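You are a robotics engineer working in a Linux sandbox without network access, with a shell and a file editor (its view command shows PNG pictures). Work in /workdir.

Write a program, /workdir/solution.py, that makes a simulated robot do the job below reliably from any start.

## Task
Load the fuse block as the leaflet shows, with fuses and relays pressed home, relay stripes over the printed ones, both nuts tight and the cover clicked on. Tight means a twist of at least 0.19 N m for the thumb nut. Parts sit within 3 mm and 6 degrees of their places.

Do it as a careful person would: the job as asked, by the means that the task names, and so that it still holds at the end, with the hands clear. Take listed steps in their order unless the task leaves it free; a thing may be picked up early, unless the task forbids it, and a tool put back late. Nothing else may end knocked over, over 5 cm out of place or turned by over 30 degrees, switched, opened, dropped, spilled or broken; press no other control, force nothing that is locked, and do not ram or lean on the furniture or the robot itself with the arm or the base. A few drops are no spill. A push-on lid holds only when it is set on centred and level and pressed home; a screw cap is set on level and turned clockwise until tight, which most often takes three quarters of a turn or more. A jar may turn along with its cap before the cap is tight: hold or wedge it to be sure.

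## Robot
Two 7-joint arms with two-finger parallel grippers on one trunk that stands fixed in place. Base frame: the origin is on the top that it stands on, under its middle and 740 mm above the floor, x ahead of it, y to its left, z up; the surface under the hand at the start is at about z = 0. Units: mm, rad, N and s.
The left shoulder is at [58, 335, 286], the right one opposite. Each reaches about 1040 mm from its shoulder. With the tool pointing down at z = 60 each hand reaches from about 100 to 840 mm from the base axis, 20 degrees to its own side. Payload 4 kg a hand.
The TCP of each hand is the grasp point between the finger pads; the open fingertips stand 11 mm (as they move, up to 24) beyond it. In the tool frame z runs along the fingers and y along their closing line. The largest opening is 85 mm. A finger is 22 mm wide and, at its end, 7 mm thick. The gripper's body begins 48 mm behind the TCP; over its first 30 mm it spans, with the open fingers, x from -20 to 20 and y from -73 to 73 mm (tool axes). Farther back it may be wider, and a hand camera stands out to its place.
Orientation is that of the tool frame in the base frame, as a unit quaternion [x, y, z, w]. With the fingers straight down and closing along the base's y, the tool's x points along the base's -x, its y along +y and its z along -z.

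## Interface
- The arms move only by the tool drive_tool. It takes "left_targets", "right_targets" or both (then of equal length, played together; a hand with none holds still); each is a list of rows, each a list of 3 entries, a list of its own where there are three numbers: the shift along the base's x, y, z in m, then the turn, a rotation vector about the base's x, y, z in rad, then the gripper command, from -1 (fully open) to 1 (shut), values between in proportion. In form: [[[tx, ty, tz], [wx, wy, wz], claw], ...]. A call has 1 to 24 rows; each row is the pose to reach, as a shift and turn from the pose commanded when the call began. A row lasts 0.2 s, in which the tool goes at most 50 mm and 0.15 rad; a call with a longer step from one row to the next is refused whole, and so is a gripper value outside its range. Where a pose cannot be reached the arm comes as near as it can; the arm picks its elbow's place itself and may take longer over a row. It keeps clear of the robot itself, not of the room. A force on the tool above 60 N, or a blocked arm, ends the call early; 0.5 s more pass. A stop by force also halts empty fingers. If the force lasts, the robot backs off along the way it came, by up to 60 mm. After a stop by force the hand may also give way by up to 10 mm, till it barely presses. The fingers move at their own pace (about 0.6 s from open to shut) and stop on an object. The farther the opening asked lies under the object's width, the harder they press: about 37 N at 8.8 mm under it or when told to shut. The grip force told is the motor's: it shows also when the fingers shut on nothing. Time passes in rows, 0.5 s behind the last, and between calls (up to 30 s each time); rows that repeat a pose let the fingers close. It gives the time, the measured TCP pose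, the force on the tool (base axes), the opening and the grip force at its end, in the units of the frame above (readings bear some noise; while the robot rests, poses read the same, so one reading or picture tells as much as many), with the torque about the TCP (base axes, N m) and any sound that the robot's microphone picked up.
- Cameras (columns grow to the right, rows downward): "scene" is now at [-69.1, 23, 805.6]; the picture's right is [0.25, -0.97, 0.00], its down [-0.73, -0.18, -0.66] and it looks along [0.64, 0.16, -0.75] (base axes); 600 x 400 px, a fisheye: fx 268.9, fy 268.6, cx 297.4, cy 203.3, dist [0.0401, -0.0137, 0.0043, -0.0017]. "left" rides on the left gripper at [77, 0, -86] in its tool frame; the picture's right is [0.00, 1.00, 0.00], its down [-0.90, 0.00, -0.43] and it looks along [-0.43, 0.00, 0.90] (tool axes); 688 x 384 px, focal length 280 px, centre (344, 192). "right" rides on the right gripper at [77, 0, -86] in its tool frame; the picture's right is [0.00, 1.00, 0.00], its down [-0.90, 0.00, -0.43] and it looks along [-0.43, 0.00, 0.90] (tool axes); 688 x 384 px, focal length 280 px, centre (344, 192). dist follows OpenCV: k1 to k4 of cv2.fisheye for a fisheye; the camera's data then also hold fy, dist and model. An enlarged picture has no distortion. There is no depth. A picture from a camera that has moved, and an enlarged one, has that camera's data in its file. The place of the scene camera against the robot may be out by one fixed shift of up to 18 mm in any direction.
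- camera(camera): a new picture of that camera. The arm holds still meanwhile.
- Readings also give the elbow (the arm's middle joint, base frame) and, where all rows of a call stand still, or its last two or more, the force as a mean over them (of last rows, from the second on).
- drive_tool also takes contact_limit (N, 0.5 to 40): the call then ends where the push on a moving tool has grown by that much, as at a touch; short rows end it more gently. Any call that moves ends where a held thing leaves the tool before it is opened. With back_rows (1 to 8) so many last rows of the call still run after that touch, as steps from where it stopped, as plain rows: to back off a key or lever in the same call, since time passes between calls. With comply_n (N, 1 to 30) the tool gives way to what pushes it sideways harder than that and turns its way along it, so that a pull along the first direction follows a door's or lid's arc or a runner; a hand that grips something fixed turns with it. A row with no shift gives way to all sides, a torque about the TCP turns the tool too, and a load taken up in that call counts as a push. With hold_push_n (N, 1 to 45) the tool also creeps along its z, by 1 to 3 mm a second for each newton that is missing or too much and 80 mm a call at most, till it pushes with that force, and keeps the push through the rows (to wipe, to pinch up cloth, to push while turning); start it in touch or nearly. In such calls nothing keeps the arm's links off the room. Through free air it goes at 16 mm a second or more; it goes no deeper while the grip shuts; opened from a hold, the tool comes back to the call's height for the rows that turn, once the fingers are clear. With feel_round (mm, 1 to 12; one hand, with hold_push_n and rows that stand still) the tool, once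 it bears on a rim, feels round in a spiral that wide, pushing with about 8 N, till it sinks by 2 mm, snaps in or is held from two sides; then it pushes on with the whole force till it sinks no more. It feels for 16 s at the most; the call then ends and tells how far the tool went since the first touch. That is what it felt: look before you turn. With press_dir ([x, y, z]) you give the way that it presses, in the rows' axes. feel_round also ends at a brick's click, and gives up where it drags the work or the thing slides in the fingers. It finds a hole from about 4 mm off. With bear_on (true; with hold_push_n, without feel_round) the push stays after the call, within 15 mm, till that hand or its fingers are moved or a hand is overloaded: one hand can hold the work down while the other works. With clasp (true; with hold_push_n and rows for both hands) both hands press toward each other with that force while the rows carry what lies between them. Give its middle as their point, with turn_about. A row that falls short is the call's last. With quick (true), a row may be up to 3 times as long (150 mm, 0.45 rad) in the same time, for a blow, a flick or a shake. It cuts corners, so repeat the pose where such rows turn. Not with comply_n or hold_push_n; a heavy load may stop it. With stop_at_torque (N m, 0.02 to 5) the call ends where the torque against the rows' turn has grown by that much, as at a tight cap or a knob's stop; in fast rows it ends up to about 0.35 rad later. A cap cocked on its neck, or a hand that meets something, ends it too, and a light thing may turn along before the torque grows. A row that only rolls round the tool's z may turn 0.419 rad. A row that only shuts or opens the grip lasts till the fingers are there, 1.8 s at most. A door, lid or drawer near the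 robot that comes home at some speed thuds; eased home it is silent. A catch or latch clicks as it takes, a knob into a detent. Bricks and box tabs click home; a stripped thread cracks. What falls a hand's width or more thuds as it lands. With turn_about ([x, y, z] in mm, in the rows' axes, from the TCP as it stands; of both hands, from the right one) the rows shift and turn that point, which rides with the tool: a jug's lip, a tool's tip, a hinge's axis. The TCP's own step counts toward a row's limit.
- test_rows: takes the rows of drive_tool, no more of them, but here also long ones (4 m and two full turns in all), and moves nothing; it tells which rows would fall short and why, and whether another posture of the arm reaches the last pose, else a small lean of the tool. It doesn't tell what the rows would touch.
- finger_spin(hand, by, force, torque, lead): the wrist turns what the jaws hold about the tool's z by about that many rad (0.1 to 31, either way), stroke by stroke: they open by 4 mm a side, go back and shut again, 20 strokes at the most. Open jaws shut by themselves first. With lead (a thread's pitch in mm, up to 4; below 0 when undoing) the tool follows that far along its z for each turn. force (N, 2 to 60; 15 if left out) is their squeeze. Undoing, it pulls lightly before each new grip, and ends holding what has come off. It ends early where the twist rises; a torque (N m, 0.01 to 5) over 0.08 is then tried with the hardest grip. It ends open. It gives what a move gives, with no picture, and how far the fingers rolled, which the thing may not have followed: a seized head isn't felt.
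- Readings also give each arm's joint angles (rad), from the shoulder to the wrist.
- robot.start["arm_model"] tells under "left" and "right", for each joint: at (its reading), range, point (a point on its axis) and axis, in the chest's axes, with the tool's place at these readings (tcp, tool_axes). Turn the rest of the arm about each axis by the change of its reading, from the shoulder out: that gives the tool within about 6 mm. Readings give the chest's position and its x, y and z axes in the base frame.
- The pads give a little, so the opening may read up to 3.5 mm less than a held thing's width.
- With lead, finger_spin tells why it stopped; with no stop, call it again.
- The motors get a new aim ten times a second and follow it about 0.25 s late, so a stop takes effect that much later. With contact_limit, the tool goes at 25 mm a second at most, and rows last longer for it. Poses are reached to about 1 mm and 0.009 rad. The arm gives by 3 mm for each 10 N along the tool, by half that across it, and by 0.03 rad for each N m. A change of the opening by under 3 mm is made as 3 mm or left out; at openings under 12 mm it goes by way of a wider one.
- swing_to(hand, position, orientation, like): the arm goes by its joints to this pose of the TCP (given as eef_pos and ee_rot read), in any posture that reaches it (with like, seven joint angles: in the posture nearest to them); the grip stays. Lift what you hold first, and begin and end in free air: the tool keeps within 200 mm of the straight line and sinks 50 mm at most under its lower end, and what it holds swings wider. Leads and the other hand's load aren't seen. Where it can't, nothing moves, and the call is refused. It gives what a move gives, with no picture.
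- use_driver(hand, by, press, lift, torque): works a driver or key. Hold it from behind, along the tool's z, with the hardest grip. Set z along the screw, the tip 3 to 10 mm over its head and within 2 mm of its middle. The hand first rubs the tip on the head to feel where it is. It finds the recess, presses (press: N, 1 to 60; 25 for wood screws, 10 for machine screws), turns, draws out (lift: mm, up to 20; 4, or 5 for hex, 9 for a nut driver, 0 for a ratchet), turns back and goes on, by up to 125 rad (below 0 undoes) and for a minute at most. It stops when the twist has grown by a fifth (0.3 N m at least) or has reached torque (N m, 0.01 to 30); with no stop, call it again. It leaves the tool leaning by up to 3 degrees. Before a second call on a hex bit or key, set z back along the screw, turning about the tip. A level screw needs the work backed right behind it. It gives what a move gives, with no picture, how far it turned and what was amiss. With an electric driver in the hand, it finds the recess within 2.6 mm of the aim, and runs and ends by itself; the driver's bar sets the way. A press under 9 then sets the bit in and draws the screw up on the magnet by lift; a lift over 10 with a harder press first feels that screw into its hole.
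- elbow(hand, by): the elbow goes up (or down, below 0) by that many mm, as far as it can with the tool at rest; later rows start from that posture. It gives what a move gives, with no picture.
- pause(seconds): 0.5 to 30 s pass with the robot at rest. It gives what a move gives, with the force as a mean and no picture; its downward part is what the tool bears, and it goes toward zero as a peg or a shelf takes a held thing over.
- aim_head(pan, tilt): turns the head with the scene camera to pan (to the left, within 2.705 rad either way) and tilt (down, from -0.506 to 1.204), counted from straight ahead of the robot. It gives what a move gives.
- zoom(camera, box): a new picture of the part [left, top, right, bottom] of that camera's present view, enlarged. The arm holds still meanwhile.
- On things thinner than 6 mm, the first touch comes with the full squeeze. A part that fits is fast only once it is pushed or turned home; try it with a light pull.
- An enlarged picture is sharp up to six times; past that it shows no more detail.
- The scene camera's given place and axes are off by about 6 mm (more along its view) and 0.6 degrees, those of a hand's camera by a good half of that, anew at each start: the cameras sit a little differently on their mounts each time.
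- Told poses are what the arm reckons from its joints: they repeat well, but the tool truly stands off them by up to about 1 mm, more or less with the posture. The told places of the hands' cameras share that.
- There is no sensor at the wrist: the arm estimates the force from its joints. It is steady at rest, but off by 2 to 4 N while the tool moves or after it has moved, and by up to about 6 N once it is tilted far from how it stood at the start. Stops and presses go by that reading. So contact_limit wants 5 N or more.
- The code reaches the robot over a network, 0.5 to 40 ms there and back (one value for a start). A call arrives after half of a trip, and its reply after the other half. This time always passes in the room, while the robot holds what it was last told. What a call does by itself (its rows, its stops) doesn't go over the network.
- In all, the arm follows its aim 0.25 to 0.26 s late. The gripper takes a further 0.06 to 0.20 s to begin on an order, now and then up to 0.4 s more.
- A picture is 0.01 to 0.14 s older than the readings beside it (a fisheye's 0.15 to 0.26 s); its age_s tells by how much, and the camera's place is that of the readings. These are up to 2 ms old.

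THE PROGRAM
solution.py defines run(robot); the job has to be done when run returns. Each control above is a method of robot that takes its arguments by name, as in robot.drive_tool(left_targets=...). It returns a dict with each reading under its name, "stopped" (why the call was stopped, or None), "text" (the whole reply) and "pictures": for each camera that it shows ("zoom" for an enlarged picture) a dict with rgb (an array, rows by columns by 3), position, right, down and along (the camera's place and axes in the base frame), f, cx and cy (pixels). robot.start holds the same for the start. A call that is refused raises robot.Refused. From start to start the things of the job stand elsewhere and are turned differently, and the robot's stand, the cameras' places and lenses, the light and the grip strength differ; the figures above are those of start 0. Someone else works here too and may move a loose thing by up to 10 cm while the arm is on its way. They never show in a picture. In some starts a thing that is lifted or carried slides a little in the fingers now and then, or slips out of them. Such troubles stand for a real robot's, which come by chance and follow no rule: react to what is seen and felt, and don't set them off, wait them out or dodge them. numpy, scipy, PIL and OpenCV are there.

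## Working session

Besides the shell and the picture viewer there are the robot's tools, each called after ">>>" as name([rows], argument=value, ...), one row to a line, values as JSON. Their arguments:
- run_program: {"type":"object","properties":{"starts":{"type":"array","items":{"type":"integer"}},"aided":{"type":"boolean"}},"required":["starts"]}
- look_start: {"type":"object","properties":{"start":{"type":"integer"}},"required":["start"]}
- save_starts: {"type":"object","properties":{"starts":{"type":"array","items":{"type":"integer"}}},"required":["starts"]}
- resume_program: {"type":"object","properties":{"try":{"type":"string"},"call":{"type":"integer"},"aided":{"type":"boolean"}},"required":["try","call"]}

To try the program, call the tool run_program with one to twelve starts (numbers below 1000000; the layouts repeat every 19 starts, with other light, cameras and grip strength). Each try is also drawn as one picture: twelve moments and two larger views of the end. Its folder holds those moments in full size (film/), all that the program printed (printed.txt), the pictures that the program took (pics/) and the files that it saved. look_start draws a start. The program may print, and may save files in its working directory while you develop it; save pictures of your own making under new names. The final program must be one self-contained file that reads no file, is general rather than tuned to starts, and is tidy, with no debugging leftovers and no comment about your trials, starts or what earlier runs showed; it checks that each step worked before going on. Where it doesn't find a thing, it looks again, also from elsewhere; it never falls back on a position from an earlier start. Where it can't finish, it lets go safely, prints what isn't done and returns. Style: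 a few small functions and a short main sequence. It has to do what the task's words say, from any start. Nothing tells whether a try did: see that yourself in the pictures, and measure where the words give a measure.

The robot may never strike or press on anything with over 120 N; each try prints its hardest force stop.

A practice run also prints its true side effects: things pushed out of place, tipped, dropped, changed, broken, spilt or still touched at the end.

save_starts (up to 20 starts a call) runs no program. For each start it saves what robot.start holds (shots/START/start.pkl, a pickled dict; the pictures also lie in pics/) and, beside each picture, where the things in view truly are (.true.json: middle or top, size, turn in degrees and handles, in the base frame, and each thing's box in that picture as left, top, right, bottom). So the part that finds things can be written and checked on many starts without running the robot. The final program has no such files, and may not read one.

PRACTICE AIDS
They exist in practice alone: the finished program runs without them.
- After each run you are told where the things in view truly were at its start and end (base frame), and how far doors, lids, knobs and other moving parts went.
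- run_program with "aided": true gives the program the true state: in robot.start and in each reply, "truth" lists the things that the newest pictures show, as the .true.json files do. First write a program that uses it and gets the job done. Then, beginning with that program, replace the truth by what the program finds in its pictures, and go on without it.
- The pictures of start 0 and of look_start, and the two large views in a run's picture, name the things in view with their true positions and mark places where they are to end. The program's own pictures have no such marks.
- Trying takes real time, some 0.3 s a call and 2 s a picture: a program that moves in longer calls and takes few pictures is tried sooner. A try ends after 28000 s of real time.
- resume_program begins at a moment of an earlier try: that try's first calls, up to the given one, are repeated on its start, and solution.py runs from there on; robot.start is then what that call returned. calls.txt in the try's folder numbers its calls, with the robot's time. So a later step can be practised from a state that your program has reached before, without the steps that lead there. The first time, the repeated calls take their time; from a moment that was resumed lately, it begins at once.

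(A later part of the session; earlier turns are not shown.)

```bash
cd /workdir && cat src/10* src/20* src/25* src/30*
```

```text
"""Load the fuse block as its leaflet shows.

The head camera finds the parts; the hand cameras, calibrated on the block, measure them by
fitting their outlines. Fuses and relays lie on their sides, so one hand picks each up and
passes it to the other, which plugs it in from above. Lengths are in mm; poses are 4 x 4.
"""
from collections import namedtuple
from contextlib import suppress
from itertools import islice, product

import cv2
import numpy as np
from scipy.optimize import least_squares
from scipy.spatial import ConvexHull
from scipy.spatial.distance import cdist
from scipy.spatial.transform import Rotation

DEG = np.pi / 180
X, Y, Z = np.eye(3)


class Trouble(Exception):
    """A step did not work out."""


class Refusal(Trouble):
    """The robot would not make a move."""


# ---------------------------------------------------------------- poses

def shift(x=0.0, y=0.0, z=0.0):
    pose = np.eye(4)
    pose[:3, 3] = x, y, z
    return pose


def turn(vector):
    pose = np.eye(4)
    pose[:3, :3] = cv2.Rodrigues(np.asarray(vector, float))[0]
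    return pose


def frame(origin, z, x):
    """The pose at origin with this z axis and an x axis as near to x as can be."""
    z = unit(z)
    x = unit(x - z * np.dot(x, z))
    pose = shift(*origin)
    pose[:3, :3] = np.column_stack([x, np.cross(z, x), z])
    return pose


def spin(degrees):
    return turn(Z * degrees * DEG)


def inverse(pose):
    return np.linalg.inv(pose)


def place(pose, points):
    return np.asarray(points, float) @ pose[:3, :3].T + pose[:3, 3]


def unit(v):
    v = np.asarray(v, float)
    return v / np.maximum(np.linalg.norm(v, axis=-1, keepdims=True), 1e-9)


def length(v):
    return np.linalg.norm(v, axis=-1)


def heading(angle):
    return np.array([np.cos(angle), np.sin(angle), 0.0])


def bearing(vector):
    return np.arctan2(vector[1], vector[0])


def rotation_between(a, b):
    return Rotation.from_matrix(b[:3, :3] @ a[:3, :3].T).as_rotvec()


def gap(a, b):
    """Distance and angle between two poses."""
    return length(b[:3, 3] - a[:3, 3]), length(rotation_between(a, b))


def nudged(pose, move, rotation=(0, 0, 0)):
    """The pose shifted, and turned about its own origin, in base axes."""
    result = turn(rotation) @ pose
    result[:3, 3] = pose[:3, 3] + move
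    return result


def blend(a, b, share):
    return nudged(a, share * (b[:3, 3] - a[:3, 3]), share * rotation_between(a, b))


# ---------------------------------------------------------------- shapes

class Solid:
    """A convex piece of one colour."""

    def __init__(self, colour, corners):
        self.colour, self.corners = colour, np.array(corners, float)
        self.planes = np.unique(ConvexHull(self.corners).equations.round(4), axis=0)
        self.flat = np.ptp(self.corners[:, 2]) < 0.1
        self.opaque = not self.flat and colour != "clear"

    def shows(self, pose, eye):
        """A flat mark is seen only from above, or from below if it lies on the underside."""
        level = self.corners[0, 2]
        return not self.flat or (place(inverse(pose), eye)[2] - level) * (1 if level > 1 else -1) > 20

    def hides(self, eye, points, margin):
        """Which of the points lie behind it, when it is grown by the margin."""
        rate = (points - eye) @ self.planes[:, :3].T
        share = (margin - self.planes[:, 3] - self.planes[:, :3] @ eye) / np.where(rate == 0, 1e-9, rate)
        enters, leaves = np.where(rate < 0, share, 0).max(1), np.where(rate >= 0, share, 1).min(1)
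        return enters < np.minimum(leaves, 1)

    def distance(self, spheres):
        """How far the nearest of the balls is from it, at least."""
        return ((spheres[:, :3] @ self.planes[:, :3].T + self.planes[:, 3]).max(1) - spheres[:, 3]).min()


def screens_of(solids, pose):
    """Those solids that hide what lies behind them, each with the pose."""
    return [(solid, pose) for solid in solids if solid.opaque]


def stack(colour, levels, x=0.0, y=0.0):
    """A solid through rectangles, each given as length, width and z."""
    return Solid(colour, [(x + i * a / 2, y + j * b / 2, z)
                          for a, b, z in levels for i, j in product((-1, 1), repeat=2)])


def box(colour, a, b, low, high, x=0.0, y=0.0):
    return stack(colour, [(a, b, low), (a, b, high)], x, y)


def mark(colour, a, b, z, x=0.0, y=0.0):
    return box(colour, a, b, z, z + 0.01, x, y)


def disc(colour, diameter, low, high, x=0.0, y=0.0):
    return Solid(colour, [heading(angle * DEG) * diameter / 2 + (x, y, z)
                          for angle in range(0, 360, 15) for z in (low, high)])


BLADES = [(7, 1.6, 0, 8), (1.6, 7, 8.4, 0), (1.6, 7, -8.4, 0), (1.6, 7, 0, -7.5)]
SLOTS = [(-92 + 20 * i, -31) for i in range(9)]
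SOCKETS = [(-90, 30), (-48, 30), (-6, 30)]
STUDS = [(42, 30), (92, 30)]

BLOCK = ([box("grey", 224, 112, 0, 20), box(None, 181.7, 36, 20, 27, -12, -31),
          mark(None, 224, 112, 20), mark("dark", 9.6, 16.5, 20, 98, -31)]
         + [mark("dark", 9.7, 29.8, 27, *at) for at in SLOTS]
         + [mark(colour, a, b, 20, x + dx, y + dy) for x, y in SOCKETS
            for colour, (a, b, dx, dy) in [("light", (34.2, 34.2, 0, 0)), ("dark", (31.3, 31.3, 0, 0)),
                                           ("light", (28.9, 3.35, 0, 12.8))]
            + [("dark", blade) for blade in BLADES]]
         + [disc("brass", 18, 20, 28, *at) for at in STUDS])


def fuse_solids(colour):
    return ([stack(colour, [(7.6, 27.4, 0), (8.8, 28.6, 1.5), (9.2, 30, 19.5), (9.2, 30, 22)])]
            + [box("metal", 0.8, 8, -12.3, 0, 0, y) for y in (-8, 8)])


RELAY_SOLIDS = ([box("black", 27.7, 27.7, 0.2, 25.9), mark("white", 25, 4, 26, 0, 10.5)]
                + [box("brass", a - 0.5, b - 0.5, -12, 0, x, y) for a, b, x, y in BLADES])
LINK_SOLIDS = [box("purple", 18, 18, 2, 15), box("metal", 68, 18, 0, 2)]
NUT_SOLIDS = [disc("brass", 26, 4, 14)] + [disc("dark", 6.3, z, z + 0.01) for z in (0, 14)]
PULLER_SOLIDS = [stack("ivory", [(12, 18, 13), (12, 18, 36), (9, 15, 38)]), box("ivory", 8.8, 15.6, 0, 13)]
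COVER_SOLIDS = [box("clear", 187, 41, 0, 30)] + [box("dark", 120, 1.6, 29.6, 30.4, 0, y) for y in (-14, 14)]


# ---------------------------------------------------------------- the job

class Kind:
    """A sort of part.

    rests are its axes that may point up while it lies loose, turns the angles at which it fits
    its seat, and tips the level on it down to which the fingers reach when they seat it. If it
    misses its way in, it comes to rest rim mm above its seat; below gate mm it is surely in.
    press is the force that clicks it home.
    """

    def __init__(self, solids, rests, turns, tips, rim, gate, press=0):
        self.solids, self.rests, self.turns = solids, rests, turns
        self.tips, self.rim, self.gate, self.press = tips, rim, gate, press
        self.corners = np.vstack([solid.corners for solid in solids])
        self.middle, self.colour = solids[0].corners.mean(0), solids[0].colour
        self.size = np.ptp(self.corners, axis=0).max()


class Step:
    """A part with its seat on the block. A nut goes on down its thread from there."""

    def __init__(self, name, kind, seat, thread=0):
        self.name, self.kind, self.seat = name, kind, seat
        solids = [Solid(solid.colour, place(seat, solid.corners) - thread * Z) for solid in kind.solids]
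        self.showing = [solid for solid in solids if solid.corners[:, 2].max() > 24 and kind is not COVER]


FUSE_ORDER = ["yellow", "red", "green", "blue", "yellow", "orange", "green", "red", "blue"]
FUSE = {colour: Kind(fuse_solids(colour), (X, Y, Z, -Z), (0, 180), 11, 12, 8.5, 24) for colour in FUSE_ORDER}
RELAY = Kind(RELAY_SOLIDS, (X, Y, Z, -X, -Y, -Z), (0,), 14, 11, 6.3, 26)
LINK = Kind(LINK_SOLIDS, (Z, Y, -Z), (0, 180), 4, 17, 9)
NUT = Kind(NUT_SOLIDS, (Z, X, -Z), (0, 90, 180, 270), 3, 9, 5)
PULLER = Kind(PULLER_SOLIDS, (Z, X, Y), (0, 180), 24, 13, 7)
COVER = Kind(COVER_SOLIDS, (Z, Y, -Z), (0, 180), 12, 7, 4, 30)

STAGES = [
    [Step(f"{colour} fuse {i + 1}", FUSE[colour], shift(*SLOTS[i], 22.5))
     for i, colour in enumerate(FUSE_ORDER)],
    [Step(f"relay {i + 1}", RELAY, shift(*at, 21)) for i, at in enumerate(SOCKETS)],
    [Step("main link", LINK, shift(*np.mean(STUDS, 0), 28))],
    [Step(f"nut {i + 1}", NUT, shift(*at, 36), 6) for i, at in enumerate(STUDS)],
    [Step("fuse puller", PULLER, shift(98, -31, 7))],
    [Step("cover", COVER, shift(-12, -31, 20))],
]


# ---------------------------------------------------------------- pictures

TABLE = np.array([103, 125, 104], np.float32)
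HUES = {"red": (3, 9, 0.3), "orange": (27, 8.5, 0.56), "brass": (52, 19, 0.38), "yellow": (55, 12, 0.4),
        "green": (130, 20, 0.31), "blue": (217, 18, 0.25), "purple": (273, 20, 0.22),
        "table": (122, 38, 0.075), "metal": (42, 22, 0.1), "ivory": (55, 33, 0.07)}    # hue, spread, least saturation


def ramp(value, zero, one):
    return np.clip((value - zero) / (one - zero), 0, 1)


def greenness(rgb):
    return 2 - (rgb[..., 0] + rgb[..., 2]) / (rgb[..., 1] + 1)


def likeness(colour, rgb):
    """How well balanced pixels match a named colour, from 0 to 1."""
    hue, saturation, value = np.moveaxis(cv2.cvtColor(rgb, cv2.COLOR_RGB2HSV), -1, 0)
    if colour in HUES:
        middle, spread, least = HUES[colour]
        match = np.exp(-(((hue - middle + 180) % 360 - 180) / spread) ** 4)
        match *= ramp(saturation, 0.7 * least, 1.3 * least)
        if colour in ("table", "metal", "ivory"):
            match *= ramp(saturation, 0.42, 0.32) * (1 if colour == "table" else ramp(value, 45, 80))
        if colour == "brass":
            return np.maximum(match, 0.8 * ramp(value, 215, 235) * ramp(saturation, 0.45, 0.35))
        return np.maximum(match, likeness("white", rgb)) if colour in ("metal", "ivory") else match
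    if colour in ("light", "dark"):
        return np.log(value + 10) * (1.5 if colour == "light" else -1.5)
    if colour in ("clear", "bare"):
        veiled = ramp(greenness(rgb), 0.32, 0.26) * ramp(value, 70, 100)
        shade = ramp(value, 90, 70) * ramp(np.abs(hue - 105), 42, 32) * ramp(np.abs(saturation - 0.27), 0.16, 0.1)
        table = likeness("table", rgb) * ramp(value, 40, 60)
        return table * veiled if colour == "clear" else np.maximum(table * (1 - veiled), shade)
    plain = ramp(saturation, 0.28, 0.18) * (1 - likeness("table", rgb))
    if colour == "black":
        return np.maximum(plain * ramp(value, 135, 75), ramp(value, 90, 65) * ramp(saturation, 0.45, 0.3))
    return plain * (ramp(value, 110, 190) if colour == "white" else ramp(value, 30, 60))


def white_balance(rgb):
    """Gains that bring the green bench top, the commonest colour, to a set tint."""
    pixels = cv2.blur(rgb, (3, 3)).reshape(-1, 3)[::5] + 1.0
    tints, tint = np.log(pixels[:, ::2] / pixels[:, 1:2]), np.array([-0.18, -0.19])
    for reach in (0.16, 0.1, 0.06, 0.06):
        near = length(tints - tint) < reach
        tint = np.median(tints[near], 0)
    return TABLE / np.median(pixels[near], 0)


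class View:
    """One pinhole picture with its camera's pose."""

    def __init__(self, picture, gains=np.ones(3), correction=np.eye(4)):
        self.told = frame(picture["position"], picture["along"], np.array(picture["right"]))
        self.pose = self.told @ correction
        self.f, self.centre = picture["f"], np.array([picture["cx"], picture["cy"]]) - 0.5
        self.rgb = cv2.GaussianBlur((picture["rgb"] * gains).astype(np.float32), (0, 0), 0.8)
        self.size = np.array(self.rgb.shape[1::-1])

    @property
    def eye(self):
        return self.pose[:3, 3]

    def local(self, points):
        return (np.asarray(points, float) - self.eye) @ self.pose[:3, :3]

    def project(self, points):
        q = self.local(points)
        return q[..., :2] / np.maximum(q[..., 2:], 1.0) * self.f + self.centre

    def inside(self, pixels, margin=0):
        return ((pixels >= margin) & (pixels <= self.size - 1 - margin)).all(-1)


class Grid:
    """A map of the table: rows run along y, columns along x."""

    def __init__(self, low, high, cell):
        self.low, self.cell = np.array(low[:2], float), cell
        self.shape = tuple(np.round((np.array(high[:2]) - self.low) / cell).astype(int)[::-1])

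    def points(self, z):
        rows, columns = np.indices(self.shape)
        return np.dstack([self.low[0] + columns * self.cell, self.low[1] + rows * self.cell,
                          np.full(self.shape, float(z))])

    def point(self, pixel, z=0.0):
        return np.append(self.low + np.asarray(pixel) * self.cell, z)

    def pixels(self, points):
        return (np.asarray(points)[..., :2] - self.low) / self.cell

    def read(self, image, points):
        cells = np.clip(np.round(self.pixels(points)).astype(int), 0, np.array(self.shape[::-1]) - 1)
        return image[cells[..., 1], cells[..., 0]]


def sample(image, pixels):
    return cv2.remap(image, pixels.astype(np.float32), None, cv2.INTER_LINEAR,
                     borderMode=cv2.BORDER_REPLICATE)
```

```bash
cd /workdir && cat src/40* src/42* src/60*
```

```text
# ---------------------------------------------------------------- fitting outlines

def outline(solid, pose, view):
    """The corners of a solid that make its silhouette, in order."""
    corners = place(pose, solid.corners)
    return corners[cv2.convexHull(view.project(corners).astype(np.float32), returnPoints=False)[:, 0]]


def edge_points(solids, pose, view, screens, step):
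    """Visible points on the silhouettes: where they are, their outward normals, their solids.

    An edge in front of a solid of its own colour does not show.
    """
    points, ahead, owners = [], [], []
    for index, solid in enumerate(solids):
        if not solid.shows(pose, view.eye):
            continue
        ring = outline(solid, pose, view)
        sides = np.roll(ring, -1, 0) - ring
        counts = np.where(length(sides) > 0.6, np.ceil(length(sides) / step), 0).astype(int)
        which = np.repeat(np.arange(len(ring)), counts)
        share = (np.arange(len(which)) - (np.cumsum(counts) - counts)[which] + 1) / (counts[which] + 1)
        points.append(ring[which] + share[:, None] * sides[which])
        ahead.append(points[-1] + 0.1 * unit(sides[which]))
        owners.append(np.full(len(which), index))
    points, ahead, owners = (np.concatenate(each) for each in (points, ahead, owners))
    seen = view.inside(view.project(points), 6)
    for solid, where in screens:
        seen &= ~solid.hides(place(inverse(where), view.eye), place(inverse(where), points), 0.8)
    eye, local = place(inverse(pose), view.eye), place(inverse(pose), points)
    for solid in solids:
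        if solid.opaque:
            blends = np.array([each.colour == solid.colour and each is not solid for each in solids])[owners]
            seen &= ~solid.hides(eye, local + (local - eye) * blends[:, None], -0.2)
    along = unit(view.project(ahead) - view.project(points))
    return points[seen], (along[:, ::-1] * (1, -1))[seen], owners[seen]


def edge_offsets(view, pixels, normals, colours, reach):
    """How far out along each normal the best edge lies, and whether there is one."""
    steps = np.arange(-round(reach) - 2, round(reach) + 2.1, 0.5)
    profiles = sample(view.rgb, pixels[:, None] + normals[:, None] * steps[:, None])
    contrast = length(profiles[:, 2:] - profiles[:, :-2]) / (length(profiles[:, 1:-1]) + 60)
    score = contrast[:, 3:-3] * np.exp(-0.5 * (steps[4:-4] / reach) ** 2)
    for colour in set(colours) - {None}:
        rows = colours == colour
        match = likeness(colour, profiles[rows])
        score[rows] *= np.clip(0.2 + 2 * (match[:, :-8] - match[:, 8:]), 0.02, 1)
    rows, best = np.arange(len(pixels)), score.argmax(1) + 3
    before, peak, after = (contrast[rows, best + k] for k in (-2, 0, 2))
    fine = np.clip(0.5 * (before - after) / np.minimum(before - 2 * peak + after, -1e-6), -1, 1)
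    return steps[best + 1] + fine, score.max(1) > 0.008


def fit(solids, guess, views, spread, axes=None, screens=(), step=2.0):
    """Moves the solids till their outlines lie on the pictures' edges.

    spread is how far off the guess may be: three lengths along and three angles (degrees) round
    the axes. Screens are solids, with poses, that hide it. Gives the pose and the share of the
    outline that was found. A seventh unknown is the halo, in pixels, round the first solid.
    """
    axes = shift(*guess[:3, 3]) if axes is None else axes
    spread, change, pose = np.append(np.array(spread) * (1, 1, 1, DEG, DEG, DEG), 1.0), np.zeros(7), guess
    colours = np.array([solid.colour for solid in solids], object)
    for share in (2, 1.5, 1, 0.6, 0.3, 0, 0):
        rows, misses, count = [np.zeros((0, 7))], [np.zeros(0)], 1
        for view in views:
            points, normals, owners = edge_points(solids, pose, view, screens, step)
            if not len(points):
                continue
            q = view.local(points)
            reach = 2.5 + share * spread[:3].max() * view.f / q[:, 2].mean()
            offsets, found = edge_offsets(view, view.project(points), normals, colours[owners], reach)
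            slope = np.column_stack([normals, -(normals * q[:, :2]).sum(1) / q[:, 2]]) * view.f / q[:, 2:]
            slope = slope @ view.pose[:3, :3].T @ axes[:3, :3]
            lever = place(inverse(axes), points)
            rows.append(np.column_stack([slope, np.cross(lever, slope), owners == 0])[found] / (0.2 * reach))
            misses.append((offsets - change[6] * (owners == 0))[found] / (0.2 * reach))
            count += len(points)
        rows, misses = np.concatenate(rows), np.concatenate(misses)
        change += robust_step(rows, misses, change, spread)
        pose = axes @ shift(*change[:3]) @ turn(change[3:6]) @ inverse(axes) @ guess
    fit.halo = change[6]  #dev
    return pose, (np.abs(misses) < 2.5).sum() / count


def measure(kind, guess, views, spread, axes=None, screens=()):
    """A part's pose from close views, and the quality of the fit."""
    axes = shift(*place(guess, kind.middle)) @ (np.eye(4) if axes is None else nudged(axes, -axes[:3, 3]))
    pose, _ = fit(kind.solids, guess, views, spread, axes, screens)
    return fit(kind.solids, pose, views, np.array(spread) / 2, axes, screens)


def robust_step(rows, misses, change, spread):
    """Least squares that gives little weight to stray edges and keeps near the guess."""
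    step = np.zeros_like(change)
    for tolerance in (4, 2, 1, 1, 1):
        weights = 0.2 / (1 + ((misses - rows @ step) / tolerance) ** 2) ** 2
        step = np.linalg.solve(rows.T * weights @ rows + np.diag(spread ** -2.0),
                               rows.T * weights @ misses - change / spread ** 2)
    return step


def calibrate(sightings):
    """The camera's error on its mount, from views of the block and its pose as fitted in each."""
    corners = place(shift(z=20), BLOCK[0].corners * (0.7, 0.7, 0))
    seen = [(view.told, view.local(place(pose, corners))) for view, pose in sightings]
    first = sightings[0][1]

    def unpack(values):
        return shift(*values[:3]) @ turn(values[3:6] / 200), shift(*values[6:8]) @ turn(Z * values[8])

    def misses(values):
        error, block = unpack(values)
        apart = [place(told @ error, points) - place(block, corners) for told, points in seen]
        return np.append(apart, values[:6] / 10)

    start = np.append(np.zeros(6), [*first[:2, 3], bearing(first[:, 0])])
    return unpack(least_squares(misses, start, loss="soft_l1").x)


# ---------------------------------------------------------------- searching top views

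Match = namedtuple("Match", "score share pose")


class TopView:
    """Pictures from one eye, laid out on a map of a level."""

    def __init__(self, views, grid, z):
        self.grid, self.z, self.eye = grid, z, views[0].eye
        self.rgb, self.seen = np.zeros(grid.shape + (3,), np.float32), np.zeros(grid.shape, bool)
        for view in views:
            pixels = view.project(grid.points(z))
            new = view.inside(pixels) & ~self.seen
            self.rgb[new], self.seen = sample(view.rgb, pixels)[new], self.seen | new
        bare = np.dstack([likeness("bare", self.rgb) + 1e-3] * 3)
        self.rgb *= TABLE * self.blur(bare + 0.004, 70) / self.blur(bare * self.rgb + 0.004 * TABLE, 70)
        self.layers = {}

    def blur(self, image, width):
        return cv2.blur(image.astype(np.float32), (int(width / self.grid.cell) | 1,) * 2)

    def hide(self, cells):
        self.seen, self.layers = self.seen & ~cells, {}

    def veil(self):
        """Where the table looks a little less green than it does round about."""
        green, table = self.blur(greenness(self.rgb), 4), likeness("table", self.rgb) * ramp(self.rgb[..., 1], 80, 105)
        vivid = table * (green > self.blur(green * table, 80) / self.blur(table + 1e-3, 80)) * (green < 0.42) + 1e-4
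        return table * ramp(self.blur(green * vivid, 110) / self.blur(vivid, 110) - green, 0.02, 0.045)

    def layer(self, colour):
        """How much each cell looks like the colour, from -0.5 to 0.5."""
        if colour not in self.layers:
            match = likeness(colour, self.rgb)
            if colour in ("light", "dark"):
                match = np.clip(match - self.blur(match, 9), -0.5, 0.5) + 0.5
            if colour == "clear":
                match = np.maximum(match, self.veil())
            self.layers[colour] = ((match - 0.5) * self.seen).astype(np.float32)
        return self.layers[colour]

    def shadow(self, solid, pose):
        """The polygon of cells that a solid covers."""
        rays = place(pose, solid.corners) - self.eye
        cells = self.grid.pixels(self.eye + rays * (self.z - self.eye[2]) / rays[:, 2:])
        return cv2.convexHull(cells.astype(np.float32))[:, 0]

    def behind(self, spheres):
        """The cells that balls hide."""
        rays, ways = unit(self.grid.points(self.z) - self.eye), spheres[:, :3] - self.eye
        rims = np.sqrt(np.maximum(length(ways) ** 2 - spheres[:, 3] ** 2, 0))
        return (np.float32(rays) @ np.float32(ways.T) > np.float32(rims)).any(-1)

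    def excess(self, solid, pose):
        """How many times larger than the solid the patch of its colour is, where it lies."""
        own = np.zeros(self.grid.shape, np.uint8)
        paint(own, self.shadow(solid, pose), 1)
        return joined(self.layer(solid.colour) > 0, own > 0).sum() / max(own.sum(), 1)

    def stencils(self, solids, pose):
        """Masks of the cells that each colour would cover, and the cell of their corner."""
        solids = [s for s in solids if s.colour and s.shows(pose, self.eye)]
        solids.sort(key=lambda s: (s.flat, -length(place(pose, s.corners.mean(0)) - self.eye)))
        shadows = [self.shadow(solid, pose) for solid in solids]
        low, high = np.floor(np.vstack(shadows).min(0)) - 4, np.ceil(np.vstack(shadows).max(0)) + 5
        labels = np.zeros((high - low).astype(int)[::-1], np.uint8)
        colours = ["table"] + sorted({solid.colour for solid in solids})
        for solid, shadow in zip(solids, shadows):
            paint(labels, shadow - low, colours.index(solid.colour))
        masks = {colour: (labels == i).astype(np.float32) for i, colour in enumerate(colours)}
        masks["table"] *= 0.3 * cv2.dilate(1 - masks["table"], np.ones((7, 7)))
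        return masks, low

    def search(self, solids, poses, reach):
        """Slides each pose to where the colours match best. Gives the matches, best first."""
        found, cells = [], int(reach / self.grid.cell)
        for pose in poses:
            masks, low = self.stencils(solids, pose)
            size = np.array(masks["table"].shape[::-1]) + 2 * cells
            scores = sum(cv2.matchTemplate(window(self.layer(colour), low - cells, size), mask, cv2.TM_CCORR)
                         for colour, mask in masks.items())
            _, best, _, where = cv2.minMaxLoc(scores)
            share = 2 * best / sum(mask.sum() for mask in masks.values())
            found.append(Match(best * self.grid.cell ** 2, share,
                               shift(*(np.array(where) - cells) * self.grid.cell) @ pose))
        return sorted(found, key=lambda match: -match.score)


def paint(image, polygon, value):
    cv2.fillConvexPoly(image, np.round(polygon * 16).astype(np.int32), value, shift=4)


def window(image, corner, size):
    move = np.array([[1, 0, -corner[0]], [0, 1, -corner[1]]], float)
    return cv2.warpAffine(image, move, tuple(size.tolist()), flags=cv2.INTER_NEAREST)


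def square(point, half, cell=1.0):
    return Grid(point - half, point + half, cell)


def resting(solids, up, point, degrees):
    """The pose with this axis up, lying on the point's level, the body's middle over the point."""
    pose = spin(degrees) @ inverse(frame(np.zeros(3), up, np.roll(up, 1)))
    lowest = min(place(pose, solid.corners)[:, 2].min() for solid in solids)
    return shift(*point - place(pose, solids[0].corners.mean(0)) * (1, 1, 0) - lowest * Z) @ pose


# ---------------------------------------------------------------- the bench

BENCH_MAP = Grid((-60, -620), (720, 620), 1.5)
LEAFLET = np.array([146, 0, 266])                     # from a leaflet's foot to its top
PERCHES = (9, 22, 45)                                 # levels of a part stuck in a rack, lying on one, or on others
Sighting = namedtuple("Sighting", "pose top level trust")    # a trust under 1 leaves a doubt


class Bench:
    """The robot, and what it knows of the bench."""

    def __init__(self, robot):
        readings = dict(robot.start)
        self.robot, self.arms = robot, [Arm(robot, name, readings) for name in ("left", "right")]
        self.arms[0].other, self.arms[1].other = self.arms[::-1]
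        self.gains, self.offset = white_balance(robot.start["pictures"]["scene"]["rgb"]), np.zeros(3)
        self.seated, self.placed, self.blocked, self.lost, self.room = [], {}, [], [], []
        self.block = self.off_limits = self.top = self.space = self.answers = None
        robot.aim_head(pan=0, tilt=1.1)
        picture = robot.camera(camera="scene")["pictures"]["scene"]
        self.boxes = [fisheye_box(picture, list(product((-20, 300, 660), sides, [0])))
                      for sides in ((-30, 600), (-600, 30))]

    def parts(self, but=None):
        """The solids of the parts on the block, in its frame."""
        return [solid for step in self.placed if step is not but for solid in step.showing]

    def loaded(self, but=None):
        return screens_of(self.parts(but), self.block)

    def lookalikes(self, kind):
        return [(solid, pose) for solid, pose in self.loaded() if solid.colour == kind.colour]

    def depth(self, points, solids):
        """How deep the points reach into solids that are given in the block's frame."""
        spheres = balls(place(inverse(self.block), points), 0)
        return max((-solid.distance(spheres) for solid in solids), default=-np.inf)

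    def park(self):
        for arm in self.arms:
            with suppress(Trouble):
                arm.park()
        for arm in self.arms:
            arm.park()

    def survey(self):
        """Maps the table with the head camera. Gives the block as that camera sees it."""
        self.park()
        pictures = [self.robot.zoom(camera="scene", box=each)["pictures"]["zoom"] for each in self.boxes]
        views = [View({**each, "position": each["position"] + self.offset}, self.gains) for each in pictures]
        self.find_furniture(views)
        seen = self.find_block(views)
        self.block = levelled(seen)
        self.top = self.top_view(views, BENCH_MAP, self.loaded())
        bare = (self.top.blur(self.top.layer("bare"), 7) > 0.1).astype(np.uint8)
        self.space, self.answers = cv2.distanceTransform(bare, cv2.DIST_L2, 3) * BENCH_MAP.cell, {}
        note_survey(self, views)  #dev
        return seen

    def find_block(self, views):
        solids = BLOCK + self.parts()
        if self.block is not None:
            pose, quality = self.search_block(solids, views, self.block, 110, range(-12, 13, 4))
            note("find", quality)  #dev
            if quality > 0.45:
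                return pose
        pose, quality = self.search_block(solids, views, shift(320), 420, range(0, 360, 5))
        if quality < 0.35:
            raise Trouble("the block is not in sight")
        return pose

    def search_block(self, solids, views, guess, reach, angles, screens=()):
        """The block's pose and the quality of its fit."""
        top = self.top_view(views, square(guess[:3, 3], reach + 140, 2.0), screens, level=20)
        best = top.search(solids, [guess @ spin(angle) for angle in angles], reach)[0].pose
        return fit_block(solids, views, best, screens, np.zeros(3), 8)

    def find_furniture(self, views):
        """Finds the green table, the wall behind it, and the white leaflets that lean back to the wall."""
        self.off_limits, self.room = np.zeros(BENCH_MAP.shape, bool), []
        top, x = self.top_view(views, BENCH_MAP), BENCH_MAP.points(0)[..., 0]
        green = opened(top.blur(top.layer("table"), 5) > 0.1, (13, 13))
        wall = np.percentile((joined(green, x < 450) * x).max(1), 75) - 6
        white = opened(top.layer("white") > 0.1, (3, 3)) & (x > wall - 280) & (x < wall - 15)
        rims = white & joined(top.blur(white, 19) > 0.001, x > wall - 50)
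        leaflets = opened(np.maximum.accumulate(rims, 1) & (x < wall), (41, 21))
        table = np.zeros(BENCH_MAP.shape, np.uint8)
        paint(table, cv2.convexHull(np.argwhere(green)[:, ::-1].astype(np.float32))[:, 0], 1)
        table[[0, -1]] = table[:, 0] = 0
        self.off_limits, self.room = (table == 0) | (x > wall - 40), [box(None, 200, 4000, -800, 2000, wall + 100)]
        for contour in cv2.findContours(leaflets.astype(np.uint8), cv2.RETR_EXTERNAL, cv2.CHAIN_APPROX_SIMPLE)[0]:
            base = [BENCH_MAP.point(cell) + side * Y for cell in cv2.convexHull(contour)[:, 0] for side in (-12, 12)]
            self.room.append(Solid(None, [foot + up * LEAFLET for foot in base for up in (0, 1)]))
        for arm in self.arms:
            arm.room = self.room

    def top_view(self, views, grid, screens=(), level=6):
        """A top view in which the robot, the furniture and the screens are blanked out."""
        top, points = TopView(views, grid, level), grid.points(level)
        blank = BENCH_MAP.read(self.off_limits, points).astype(np.uint8)
        for solid, pose in screens:
            paint(blank, top.shadow(solid, pose), 1)
        for solid in self.room[1:]:
            blank |= solid.hides(top.eye, points.reshape(-1, 3), 3).reshape(grid.shape)
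        columns, limbs, _ = zip(*(arm.kinematics.body(arm.joints, arm.shape) for arm in self.arms))
        top.hide((blank > 0) | top.behind(np.vstack([MAST_FOOT, *columns, np.vstack(limbs) + (0, 0, 0, 14)])))
        return top

    def calibrate(self):
        """Finds each camera's error on its mount, from the block."""
        seen = self.survey()
        blocks = []
        for arm in self.arms:
            middle, sightings = place(self.block, (0, 0, 20)), []
            for angle, slant in ((-115, 25), (0, 25), (115, 25), (60, 5), (-60, 5), (180, 15)):
                side = bearing(middle - arm.kinematics.foot) + angle * DEG
                spot = arm.viewpoint(middle, 250, (slant, 40), side)
                if spot is not None and len(sightings) < 4:
                    arm.travel(spot)
                    view = arm.look(middle, 190)
                    pose, quality = self.search_block(BLOCK, [view], self.block, 45, (-3, 0, 3), arm.fingers())
                    note("calibration view", arm.name, quality)  #dev
                    sightings += [(view, pose)] * int(quality > 0.6)
            if len(sightings) < 3:
                raise Trouble("the hand cameras could not be calibrated")
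            arm.correction, block = calibrate(sightings)
            blocks.append(block[:3, 3])
            arm.park()
        self.offset += np.mean(blocks, 0) - seen[:3, 3]
        self.block[:3, 3] = np.mean(blocks, 0)
        note("calibrated", blocks, self.offset)  #dev


def fisheye_box(picture, points):
    """The part of the head camera's picture that holds these points."""
    q = View(picture).local(points)
    pixels = unit(q[:, :2]) * np.arctan2(length(q[:, :2]), q[:, 2])[:, None] * picture["f"]
    return (np.append(pixels.min(0), pixels.max(0)) + (picture["cx"], picture["cy"]) * 2).tolist()


def opened(mask, size):
    """The mask without its parts that are smaller than so many rows and columns."""
    return cv2.morphologyEx(mask.astype(np.uint8), cv2.MORPH_OPEN, np.ones(size)) > 0


def joined(mask, region):
    """Those parts of the mask that reach into the region."""
    labels = cv2.connectedComponents(mask.astype(np.uint8))[1]
    return np.isin(labels, labels[mask & region])


def levelled(pose):
    return shift(*pose[:2, 3]) @ turn(Z * bearing(pose[:, 0]))


def fit_block(solids, views, guess, screens, about, depth=3):
    axes = shift(*place(guess, about))
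    pose, _ = fit(solids, guess, views, (3, 3, depth, 0.5, 0.5, 1.5), axes, screens, step=4)
    return fit(solids, pose, views, (1, 1, depth / 3, 0.3, 0.3, 0.4), axes, screens, step=4)


# ---------------------------------------------------------------- finding loose parts

def lying(kind, point, fineness):
    """The poses in which a part may lie at the point, turned by so many mm at its rim."""
    angles = np.arange(0, 360, 2 * fineness / kind.size / DEG)
    return [resting(kind.solids, up, point, angle) for up in kind.rests for angle in angles]


def spots(kind, top):
    """Where the top view may show a part of this kind, likeliest first."""
    colour, clear = top.layer(kind.colour) + 0.5 * top.seen, 0.5 + top.blur(top.layer("table") > 0, 60)
    response = (top.blur(colour, kind.size / 5 + 6) - top.blur(colour, 3 * kind.size)) * clear
    found = []
    for _ in range(16):
        _, peak, _, cell = cv2.minMaxLoc(response)
        if peak < 0.22:
            break
        cv2.circle(response, cell, int(0.8 * kind.size / top.grid.cell), 0, -1)
        match = top.search(kind.solids, lying(kind, top.grid.point(cell), 9), 0.35 * kind.size)[0]
        point = place(match.pose, kind.middle) * (1, 1, 0)
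        if (match.share > 0.1 or peak > 0.5) and all(length(point - other) > 15 for _, other in found):
            found.append((match.score * clear[cell[::-1]], point))
    found.sort(key=lambda each: -each[0])
    note("spots", *["%d@%d,%d" % (m[0], *m[1][:2]) for m in found[:8]])  #dev
    return [point for _, point in found[:7]]


def look_at(bench, point, distance, span, slant=5):
    """Brings the best placed hand camera over the point. Gives the arm and its view."""
    arms = sorted(bench.arms, key=lambda arm: abs(length(point - arm.kinematics.foot) - 380))
    for aside, arm in product((0, 50), arms):
        spot = arm.viewpoint(point + aside * unit(point - arm.kinematics.foot), distance, (slant, 20, 35, 5, -20))
        if spot is not None:
            with suppress(Trouble):
                arm.other.park()
                arm.width = 85
                arm.travel(spot)
                return arm, arm.look(point, span)
    return None, None


def recognise(kind, view, top, point):
    """The part's best match on the point's level, and the quality of its fit."""
    spread = (1.5, 1.5, 3, 2, 2, 200 / kind.size) if point[2] else (1.5, 1.5, 0.3, 0.5, 0.5, 200 / kind.size)
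    matches, fits = top.search(kind.solids, lying(kind, point, 3.5), 15 + kind.size / 4), []
    for up in kind.rests:
        alike = [each for each in matches if upward(each.pose) @ up > 0]
        for match in [alike[0], next(each for each in alike if gap(each.pose, alike[0].pose)[1] > 1)]:
            if match.score >= min(0.75 * matches[0].score, matches[0].score):
                pose, quality = fit(kind.solids, match.pose, [view], spread)
                fits.append((top.search(kind.solids, [pose], 0)[0], quality))
    return max(fits, key=lambda each: each[0].score * each[1])


def locate(bench, kind, guesses, views, top):
    """The best match in two views, and the quality of its fit. The part may lean, but not be sunk in the block."""
    core, screens = (kind.solids[0].corners + kind.middle) / 2, screens_of(BLOCK[:2], bench.block)

    def best(poses):
        fits = [measure(kind, pose, views, (3, 3, 5, 6, 6, 200 / kind.size), None, screens) for pose in poses]
        return max(((top.search(kind.solids, [pose], 0)[0],
                     quality * (bench.depth(place(pose, core), BLOCK[:2] + bench.parts()) < 0))
                    for pose, quality in fits),
                   key=lambda each: each[0].score * each[1] * np.abs(each[0].pose[2, :3]).max() ** 4)

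    pose = best(guesses)[0].pose
    middle = shift(*place(pose, kind.middle))
    return best([pose] + [middle @ turn(heading(angle * DEG) * lean * DEG) @ inverse(middle) @ pose
                          for angle in range(0, 360, 45) for lean in (15, 30)])


def examine(bench, kind, point, slant):
    """Looks for a part near the point, from two sides unless it lies flat in the open. Gives a sighting or None."""
    arm, view = look_at(bench, point, 210 + kind.size / 2, 100 + kind.size, slant)
    if arm is None:
        return None
    top = bench.top_view([view], square(point, 70 + kind.size / 2), arm.fingers() + bench.lookalikes(kind))
    match, quality = recognise(kind, view, top, point)
    middle, good = place(match.pose, kind.middle), 0.78 if kind is NUT else 0.7
    in_open = top.grid.read(top.blur(top.layer("table") > 0, 1.8 * kind.size), middle) > 0.35
    note_fit("examine", kind, match.pose, view, quality, match.score, match.share, in_open)  #dev
    alone = 1.6 / max(top.excess(kind.solids[0], match.pose), 1) if kind.colour in FUSE else 1
    if in_open and alone >= 1 and quality > good and match.share > (0.1 if quality > 0.8 else 0.55):
        return Sighting(match.pose, top, 0, 1)
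    perches = [middle + (view.eye - middle) * level / view.eye[2] for level in PERCHES]
    matches = [match] + [recognise(kind, view, top, np.append(perch[:2], level))[0]
                         for perch, level in zip(perches, PERCHES)]
    guesses = [each.pose for each in matches if each.share > 0.25]
    if not guesses:
        return None
    arm.step_aside()
    match, quality = locate(bench, kind, guesses, [view, arm.look(middle, 100 + kind.size)], top)
    level = place(match.pose, kind.corners)[:, 2].min()
    trust = min((quality + 0.15 * in_open * (kind is not NUT)) / good, (match.share + 0.2 * in_open) / 0.5, alone)
    note_fit("located", kind, match.pose, view, quality, match.score, match.share, level, trust, match.pose[2, :3])  #dev
    return Sighting(match.pose, top, level if level > 6 else 0, trust) if trust > 0.75 and level > -8 else None


def searches(bench, kind):
    """Top views to search, each with the slant for close looks.

    First comes the place where a part was lost, then the head's view, then the hands' as they
    sweep. A slanting look escapes glare, and it alone tells which way up a nut lies.
    """
    def sweep(points, half, slant):
        for point in points:
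            arm, view = look_at(bench, point, 330, 1.75 * half, slant)
            if arm is not None:
                yield bench.top_view([view], square(point, half, 1.5), arm.fingers() + bench.lookalikes(kind)), slant

    slant, lost, bench.lost = 25 if kind is NUT else 5, bench.lost, []
    yield from sweep(lost, 120, 25)
    yield from ((bench.top, slant), (bench.top, 30))
    seen = bench.top.blur(bench.top.seen | bench.off_limits, 200)
    points = sorted((np.array([x, y, 0]) for x in (170, 420) for y in (-460, -230, 0, 230, 460)),
                    key=lambda point: BENCH_MAP.read(seen, point))
    yield from sweep(points, 260, slant)
    yield from sweep(points, 260, 35)


def sightings(bench, kind):
    """The loose parts of a kind, as they are found; doubtful ones come last."""
    tried, found, doubtful = [], [], []
    for top, slant in searches(bench, kind):
        for point in spots(kind, top):
            if all(length(point - other) > 15 for other in found + [at for at, how in tried if how == slant]):
                tried.append((point, slant))
                sighting = examine(bench, kind, point, slant)
                if sighting and sighting.trust < 1:
                    doubtful.append(sighting)
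                elif sighting and all(length(sighting.pose[:2, 3] - other[:2]) > 15 for other in found):
                    found += [point, sighting.pose[:3, 3] * (1, 1, 0)]
                    yield sighting
    yield from sorted(doubtful, key=lambda sighting: -sighting.trust)
```

```bash
cd /workdir && cat src/50*
```

```text
# ---------------------------------------------------------------- arms

CAMERA = frame((77, 0, -86), (-0.43, 0, 0.903), Y)    # in the tool frame
PICTURE, FOCAL = np.array([688.0, 384.0]), 280.0
WRIST = 310.0                                         # from the wrist joint to the TCP
ARM_GAP = 24.0                                        # what the robot keeps free round an arm
BERTH = 85.0                                          # what a swinging hand keeps from the wall and the leaflets
CRUISE = 105.0                                        # a height above all that stands on the table
HAND_BODY = np.array([(0, 0, -72, 30), (0, 0, -105, 42), (0, 0, -150, 44), (0, 0, -200, 46), (0, 0, -255, 48),
                      (83, 0, -98, 23), (-43, 0, -108, 26), (60, 25, -162, 27), (60, -25, -162, 27)], float)


def fingertip(opening):
    """How far the fingertips stand beyond the TCP."""
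    return np.sqrt(57.15 ** 2 - (min(opening, 85) / 2 - 4.9) ** 2) - 32.6


def finger_solids(opening):
    """The two fingers, in the tool frame."""
    half, tip = opening / 2, fingertip(opening)
    levels = [(11, 7, 0), (11, 15, 12), (13, 22, 40), (19, 40, 70)]
    return [Solid(None, [(i * x, side * (half + y), tip - back) for x, outer, back in part
                         for i in (-1, 1) for y in (1.5, outer)])
            for side in (-1, 1) for part in (levels[:3], levels[2:])]


def hand_balls(opening):
    """Balls (x, y, z, radius) that fill the hand, in the tool frame."""
    half, tip = opening / 2, fingertip(opening)
    links = [(0, side * y, z, r) for side in (1, -1) for y, z, r in (
        (half + 3, tip - 8, 5), (half + 8, tip - 42, 14), (half * 0.7 + 26, tip - 56, 14),
        (half * 0.3 + 46, -62, 15))]
    return np.vstack([links, HAND_BODY])


def balls(points, radius):
    return np.column_stack([points, np.full(len(points), float(radius))])


def moved(pose, spheres):
    return np.column_stack([place(pose, spheres[:, :3]), spheres[:, 3]])


def separation(some, others):
    return (cdist(some[:, :3], others[:, :3]) - some[:, 3:] - others[:, 3]).min()


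def lowest(spheres):
    return (spheres[:, 2] - spheres[:, 3]).min()


MAST_FOOT = np.array([(0, 0, 20, 52), (0, 0, 65, 42), (50, 0, 103, 31), (10, 0, 100, 34), (-40, 0, 100, 34)])
MAST = np.vstack([MAST_FOOT, balls(np.linspace((0, 0, 120), (-90, 0, 720), 20), 25), (-80, 0, 790, 100)])


class Kinematics:
    """Forward and inverse kinematics of one arm, from the robot's own arm model."""

    def __init__(self, start, name):
        model = start["arm_model"][name]
        chest = frame(start["chest position"], start["chest axes"][2], np.array(start["chest axes"][0]))
        self.zero, self.range = np.array(model["at"]), np.array(model["range"])
        self.points = place(chest, model["point"])
        self.axes = unit(np.array(model["axis"]) @ chest[:3, :3].T)
        self.tool = chest @ frame(model["tcp"], model["tool_axes"][2], np.array(model["tool_axes"][0]))
        self.foot = self.points[0] * (1, 1, 0)
        self.shoulder = self.foot + Z * self.points[1, 2]

    def forward(self, joints):
        """The tool's pose, and each joint's point and axis."""
        chain, points, axes = np.eye(4), [], []
        for point, axis, angle in zip(self.points, self.axes, joints - self.zero):
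            points.append(chain[:3, :3] @ point + chain[:3, 3])
            axes.append(chain[:3, :3] @ axis)
            link = turn(axis * angle)
            link[:3, 3] = point - link[:3, :3] @ point
            chain = chain @ link
        return chain @ self.tool, np.array(points), np.array(axes)

    def solve(self, pose):
        """Joint angles for a tool pose with the elbow up, or None."""
        out = pose[:3, 3] - WRIST * pose[:3, 2] - self.shoulder
        if not 250 < length(out) < 722:
            return None
        joints, free = np.array([self.axes[0, 2] * bearing(out), 0.5, 0, 1.7, 0, 1, 0]), [0, 1, 3, 4, 5, 6]
        for _ in range(30):
            tool, points, axes = self.forward(joints)
            error = np.append((pose[:3, 3] - tool[:3, 3]) / 300, rotation_between(tool, pose))
            if np.abs(error).max() < 5e-4:
                return self.within_range(joints)
            jacobian = np.vstack([np.cross(axes, tool[:3, 3] - points).T / 300, axes.T])[:, free]
            step = jacobian.T @ np.linalg.solve(jacobian @ jacobian.T + 1e-3 * np.eye(6), error)
            joints[free] += step * min(1, 0.6 / np.abs(step).max())
        return None

    def within_range(self, joints):
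        if joints[5] < 0:
            joints = joints * (1, 1, 1, 1, 1, -1, 1) + (0, 0, 0, 0, np.pi, 0, np.pi)
        joints = (joints + np.pi) % (2 * np.pi) - np.pi
        fits = (joints > self.range[:, 0] + 0.04).all() and (joints < self.range[:, 1] - 0.04).all()
        return joints if fits and joints[3] > 0 and joints[5] > 0.15 else None

    def body(self, joints, hand):
        """Balls that fill the column, the limbs and the hand."""
        tool, points, _ = self.forward(joints)
        column = balls(np.linspace(self.foot, self.shoulder, 9), 48)
        limbs = balls(np.vstack(np.linspace(points[[1, 3]], points[[3, 5]], 8)), 55)
        return column, limbs, moved(tool, hand)


class Hand:
    """Drives one hand along lines and takes its pictures."""

    def __init__(self, robot, name, readings):
        self.robot, self.name, self.readings = robot, name, readings
        self.aim, self.width, self.correction, self.clicks = self.pose, 85.0, np.eye(4), 0
        self.gains = white_balance(robot.start["pictures"][name]["rgb"])

    def reading(self, key):
        return np.array(self.readings[f"{self.name}_{key}"], float)

    @property
    def pose(self):
        return shift(*self.reading("eef_pos")) @ turn(Rotation.from_quat(self.reading("ee_rot")).as_rotvec())

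    @property
    def opening(self):
        return float(self.reading("opening"))

    def fingers(self):
        return [(solid, self.pose) for solid in finger_solids(self.opening)]

    def call(self, control, **arguments):
        try:
            reply = getattr(self.robot, control)(**arguments)
        except self.robot.Refused as refusal:
            raise Refusal(str(refusal)) from refusal
        self.readings.update(reply)
        self.clicks += any("heard" in line and ("snap" in line or "click" in line)
                           for line in reply["text"].splitlines())
        note_call(self, control, reply)  #dev
        return reply

    def play(self, poses, **options):
        """Runs through the poses, a row each. Gives the reply of the last call."""
        claw = float(np.clip(1 - self.width / 42.5, -1, 1))
        for first in range(0, len(poses), 24):
            part = poses[first:first + 24]
            rows = [[((pose - self.aim)[:3, 3] / 1000).round(5).tolist(),
                     rotation_between(self.aim, pose).tolist(), claw] for pose in part]
            reply = self.call("drive_tool", **{self.name + "_targets": rows}, **options)
            distance, angle = gap(part[-1], self.pose)
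            if reply["stopped"] or distance > 35 or angle > 0.08:
                self.aim = self.pose
                if reply["stopped"] and not options:
                    raise Trouble(reply["stopped"])
                break
            unloaded = length(self.reading("ft_force")) < 6 and gap(self.aim, part[-1])[0] > 12
            self.aim = blend(part[-1], self.pose, 0.3 if unloaded else 0)
        return reply

    def line(self, target, step=30.0, swing=0.12, rest=0, **options):
        """A straight move, in rows of at most step mm and swing rad."""
        distance, angle = gap(self.aim, target)
        count = int(max(distance / step, angle / swing)) + 1
        poses = [blend(self.aim, target, (i + 1) / count) for i in range(count)]
        return self.play(poses + [target] * rest, **options)

    def go(self, pose):
        """A straight move that has to arrive."""
        self.line(pose)
        if gap(self.pose, pose)[0] > 6:
            raise Trouble("the arm fell short")

    def swing(self, pose, joints):
        reply = self.call("swing_to", hand=self.name, position=pose[:3, 3].tolist(), like=joints.tolist(),
                          orientation=Rotation.from_matrix(pose[:3, :3]).as_quat().tolist())
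        self.aim = self.pose if reply["stopped"] or gap(pose, self.pose)[0] > 3 else pose
        if gap(pose, self.pose)[0] > 3 or np.abs(joints - self.reading("joint angles")).max() > 0.3: note("swing off", pose[:3, 3], self.pose[:3, 3], joints, self.reading("joint angles"))  #dev
        if reply["stopped"] or gap(pose, self.pose)[0] > 20:
            raise Trouble(reply["stopped"] or "the arm fell short")

    def push(self, force, rows=2, **options):
        """Pushes along the fingers for so many rows."""
        self.play([self.aim] * rows, hold_push_n=force, **options)
        self.aim = self.pose

    def grip(self, width):
        """Sets the fingers and gives the opening that they come to."""
        self.width = min(width, 85.0)
        self.play([self.aim] * 3)
        return self.opening

    def look(self, point, span):
        """An enlarged picture about the point, some span mm high."""
        q = place(inverse(self.pose @ CAMERA), point)
        half = PICTURE / 2 / np.clip(PICTURE[1] * q[2] / FOCAL / span, 1.0, 6.0)
        middle = np.clip(PICTURE / 2 + FOCAL * q[:2] / q[2], half, PICTURE - half)
        reply = self.call("zoom", camera=self.name, box=np.append(middle - half, middle + half).tolist())
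        return View(reply["pictures"]["zoom"], self.gains, self.correction)


class Arm(Hand):
    """A hand that also finds clear ways over the bench."""

    def __init__(self, robot, name, readings):
        super().__init__(robot, name, readings)
        self.kinematics, self.side = Kinematics(robot.start, name), 1 if name == "left" else -1
        self.other, self.room, self.load = None, [], np.zeros((0, 4))
        self.parking = frame((300, self.side * 560, 320), -Z, heading(-0.5 * self.side))
        self.parked = self.kinematics.solve(self.parking)

    @property
    def joints(self):
        return self.reading("joint angles")

    @property
    def shape(self):
        return np.vstack([hand_balls(self.opening), self.load])

    def leeway(self, spheres):
        """How far the balls are from the wall and the leaflets."""
        return min((solid.distance(spheres) for solid in self.room), default=np.inf)

    def clearance(self, joints, shape, rival):
        """The least gap to the room, to its own column and to the other arm in the rival posture."""
        column, limbs, hand = self.kinematics.body(joints, shape)
        *its_arm, its_hand = self.other.kinematics.body(rival, hand_balls(self.other.opening))
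        own = np.vstack([limbs, hand])
        return min(separation(own, MAST), separation(hand, column) - 14, separation(hand, its_hand),
                   separation(own, np.vstack(its_arm)) - ARM_GAP, separation(limbs, its_hand) - ARM_GAP,
                   self.leeway(own))

    def posture(self, pose, shape, rival=None):
        """Joint angles for the pose, or None if it is out of reach or in the way of something."""
        joints = self.kinematics.solve(pose)
        rival = self.other.parked if rival is None else rival
        return joints if joints is not None and self.clearance(joints, shape, rival) > 4 else None

    def reaches(self, pose, shape):
        """Whether it can come down to the pose from above, with only the fingers near the table."""
        return lowest(moved(pose, HAND_BODY)) > 35 and all(
            self.posture(each, shape) is not None for each in (pose, raised(pose, shape)))

    def route(self, goal):
        """Joint angles that lead from here to the goal's, high over the table and clear of all."""
        shape, ends, rival = self.shape, np.array([self.joints, goal]), self.other.joints
        least = min(20, *(self.clearance(joints, shape, rival) - 2 for joints in ends))
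        hands = [self.kinematics.body(joints, shape)[2] for joints in ends]
        floor, leeways = min(CRUISE, *map(lowest, hands)) - 15, np.array([self.leeway(hand) for hand in hands])

        def clear(joints):
            hand = self.kinematics.body(joints, shape)[2]
            berth = min(BERTH, *(leeways - 5 + 120 * length((joints - ends)[:, :4])))
            return lowest(hand) > floor and self.leeway(hand) > berth and self.clearance(joints, shape, rival) > least

        for between in detours(ends):
            if all(self.kinematics.within_range(joints) is not None and clear(joints) for joints in between):
                stops = [ends[0], *between, goal]
                if all(clear(joints) for joints in joint_path(stops, 0.05)):
                    return joint_path(stops, np.array([1, 1, 1.5, 1, 1.5, 1.5, 7]))
        raise Trouble("no clear way")

    def travel(self, pose):
        """Goes to the pose: straight up, on by the joints, and straight down."""
        goal = self.kinematics.solve(raised(pose, self.shape))
        if goal is None:
            raise Trouble("out of reach")
        if lowest(moved(self.pose, self.shape)) < CRUISE - 8:
            self.line(raised(self.aim, self.shape), step=20)
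        for joints in self.route(goal):
            try:
                self.swing(self.kinematics.forward(joints)[0], joints)
            except Refusal:
                note("swing refused")  #dev
                for between in joint_path([self.joints, joints], 0.2):
                    self.line(self.kinematics.forward(between)[0])
        self.go(pose)

    def close_to(self, pose):
        """Whether the pose is near, with a clear and smooth way to it on the higher of the two levels."""
        distance, angle = gap(self.aim, pose)
        if distance > 240 or angle > 1.6:
            return False
        ends = [shift(z=max(self.aim[2, 3], pose[2, 3]) - each[2, 3]) @ each for each in (self.aim, pose)]
        postures = [self.posture(blend(*ends, share), self.shape) for share in np.linspace(0, 1, 9)]
        return all(each is not None for each in postures) and np.abs(np.diff(postures, axis=0)).max() < 0.4

    def carry(self, pose):
        """Takes the load up to the pose: straight over if it is close, else by the high way."""
        if pose[2, 3] < self.aim[2, 3] or not self.close_to(pose):
            return self.travel(pose)
        self.line(shift(z=(pose - self.aim)[2, 3]) @ self.aim, step=15)
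        self.line(pose, step=20)

    def park(self):
        if gap(self.pose, self.parking)[0] > 10:
            self.travel(self.parking)

    def step_aside(self):
        """Shifts the camera for a second view, away from its own side if it can."""
        for angle in (180, 135, 225, 90, 270, 45, 315, 0):
            pose = nudged(self.aim, 70 * heading(bearing(self.aim[:, 0]) + angle * DEG) + 10 * Z)
            joints = self.posture(pose, self.shape + (0, 0, 0, 10))
            if joints is not None and np.abs(joints - self.joints).max() < 0.6:
                return self.line(pose)

    def viewpoint(self, target, distance, slants, side=None):
        """A pose from which the camera sees the target: near to this posture, or from that side."""
        for slant in slants:
            options = []
            for azimuth in np.arange(0, 360, 30) * DEG:
                back = heading(azimuth) * np.sin(slant * DEG) + Z * np.cos(slant * DEG)
                pose = frame(target + distance * back, -back, np.cross(heading(azimuth), Z)) @ inverse(CAMERA)
                joints = self.posture(pose, self.shape + (0, 0, 0, 10))
                if joints is not None:
                    cost = length(joints - self.joints) if side is None else -np.cos(azimuth - side)
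                    options.append((cost, azimuth, pose))
            if options:
                return min(options)[2]
        return None


def raised(pose, shape, height=CRUISE):
    """The pose, lifted till all of the hand is at that height at least."""
    return shift(z=max(0.0, height - lowest(moved(pose, shape)))) @ pose


def detours(ends):
    """Postures to go by between two ends: none, then higher ones, then ever farther ones at random."""
    yield []
    chance = np.random.default_rng(0)
    for size in np.linspace(0.15, 0.8, 200):
        up = size * np.array([0, -1, 0, 0, 0, 1, 0])
        aside = chance.normal(size=7) * (1, 0.5, 0, 1, 0, 0.5, 0) * (size - 0.15) * 2
        near = ends + up + aside
        yield from (near[:1], near[1:], near)


def joint_path(stops, step):
    """Postures along the stops, without the first, at most a step apart."""
    return np.vstack([np.linspace(a, b, int(np.abs((b - a) / step).max()) + 2)[1:]
                      for a, b in zip(stops, stops[1:])])
```

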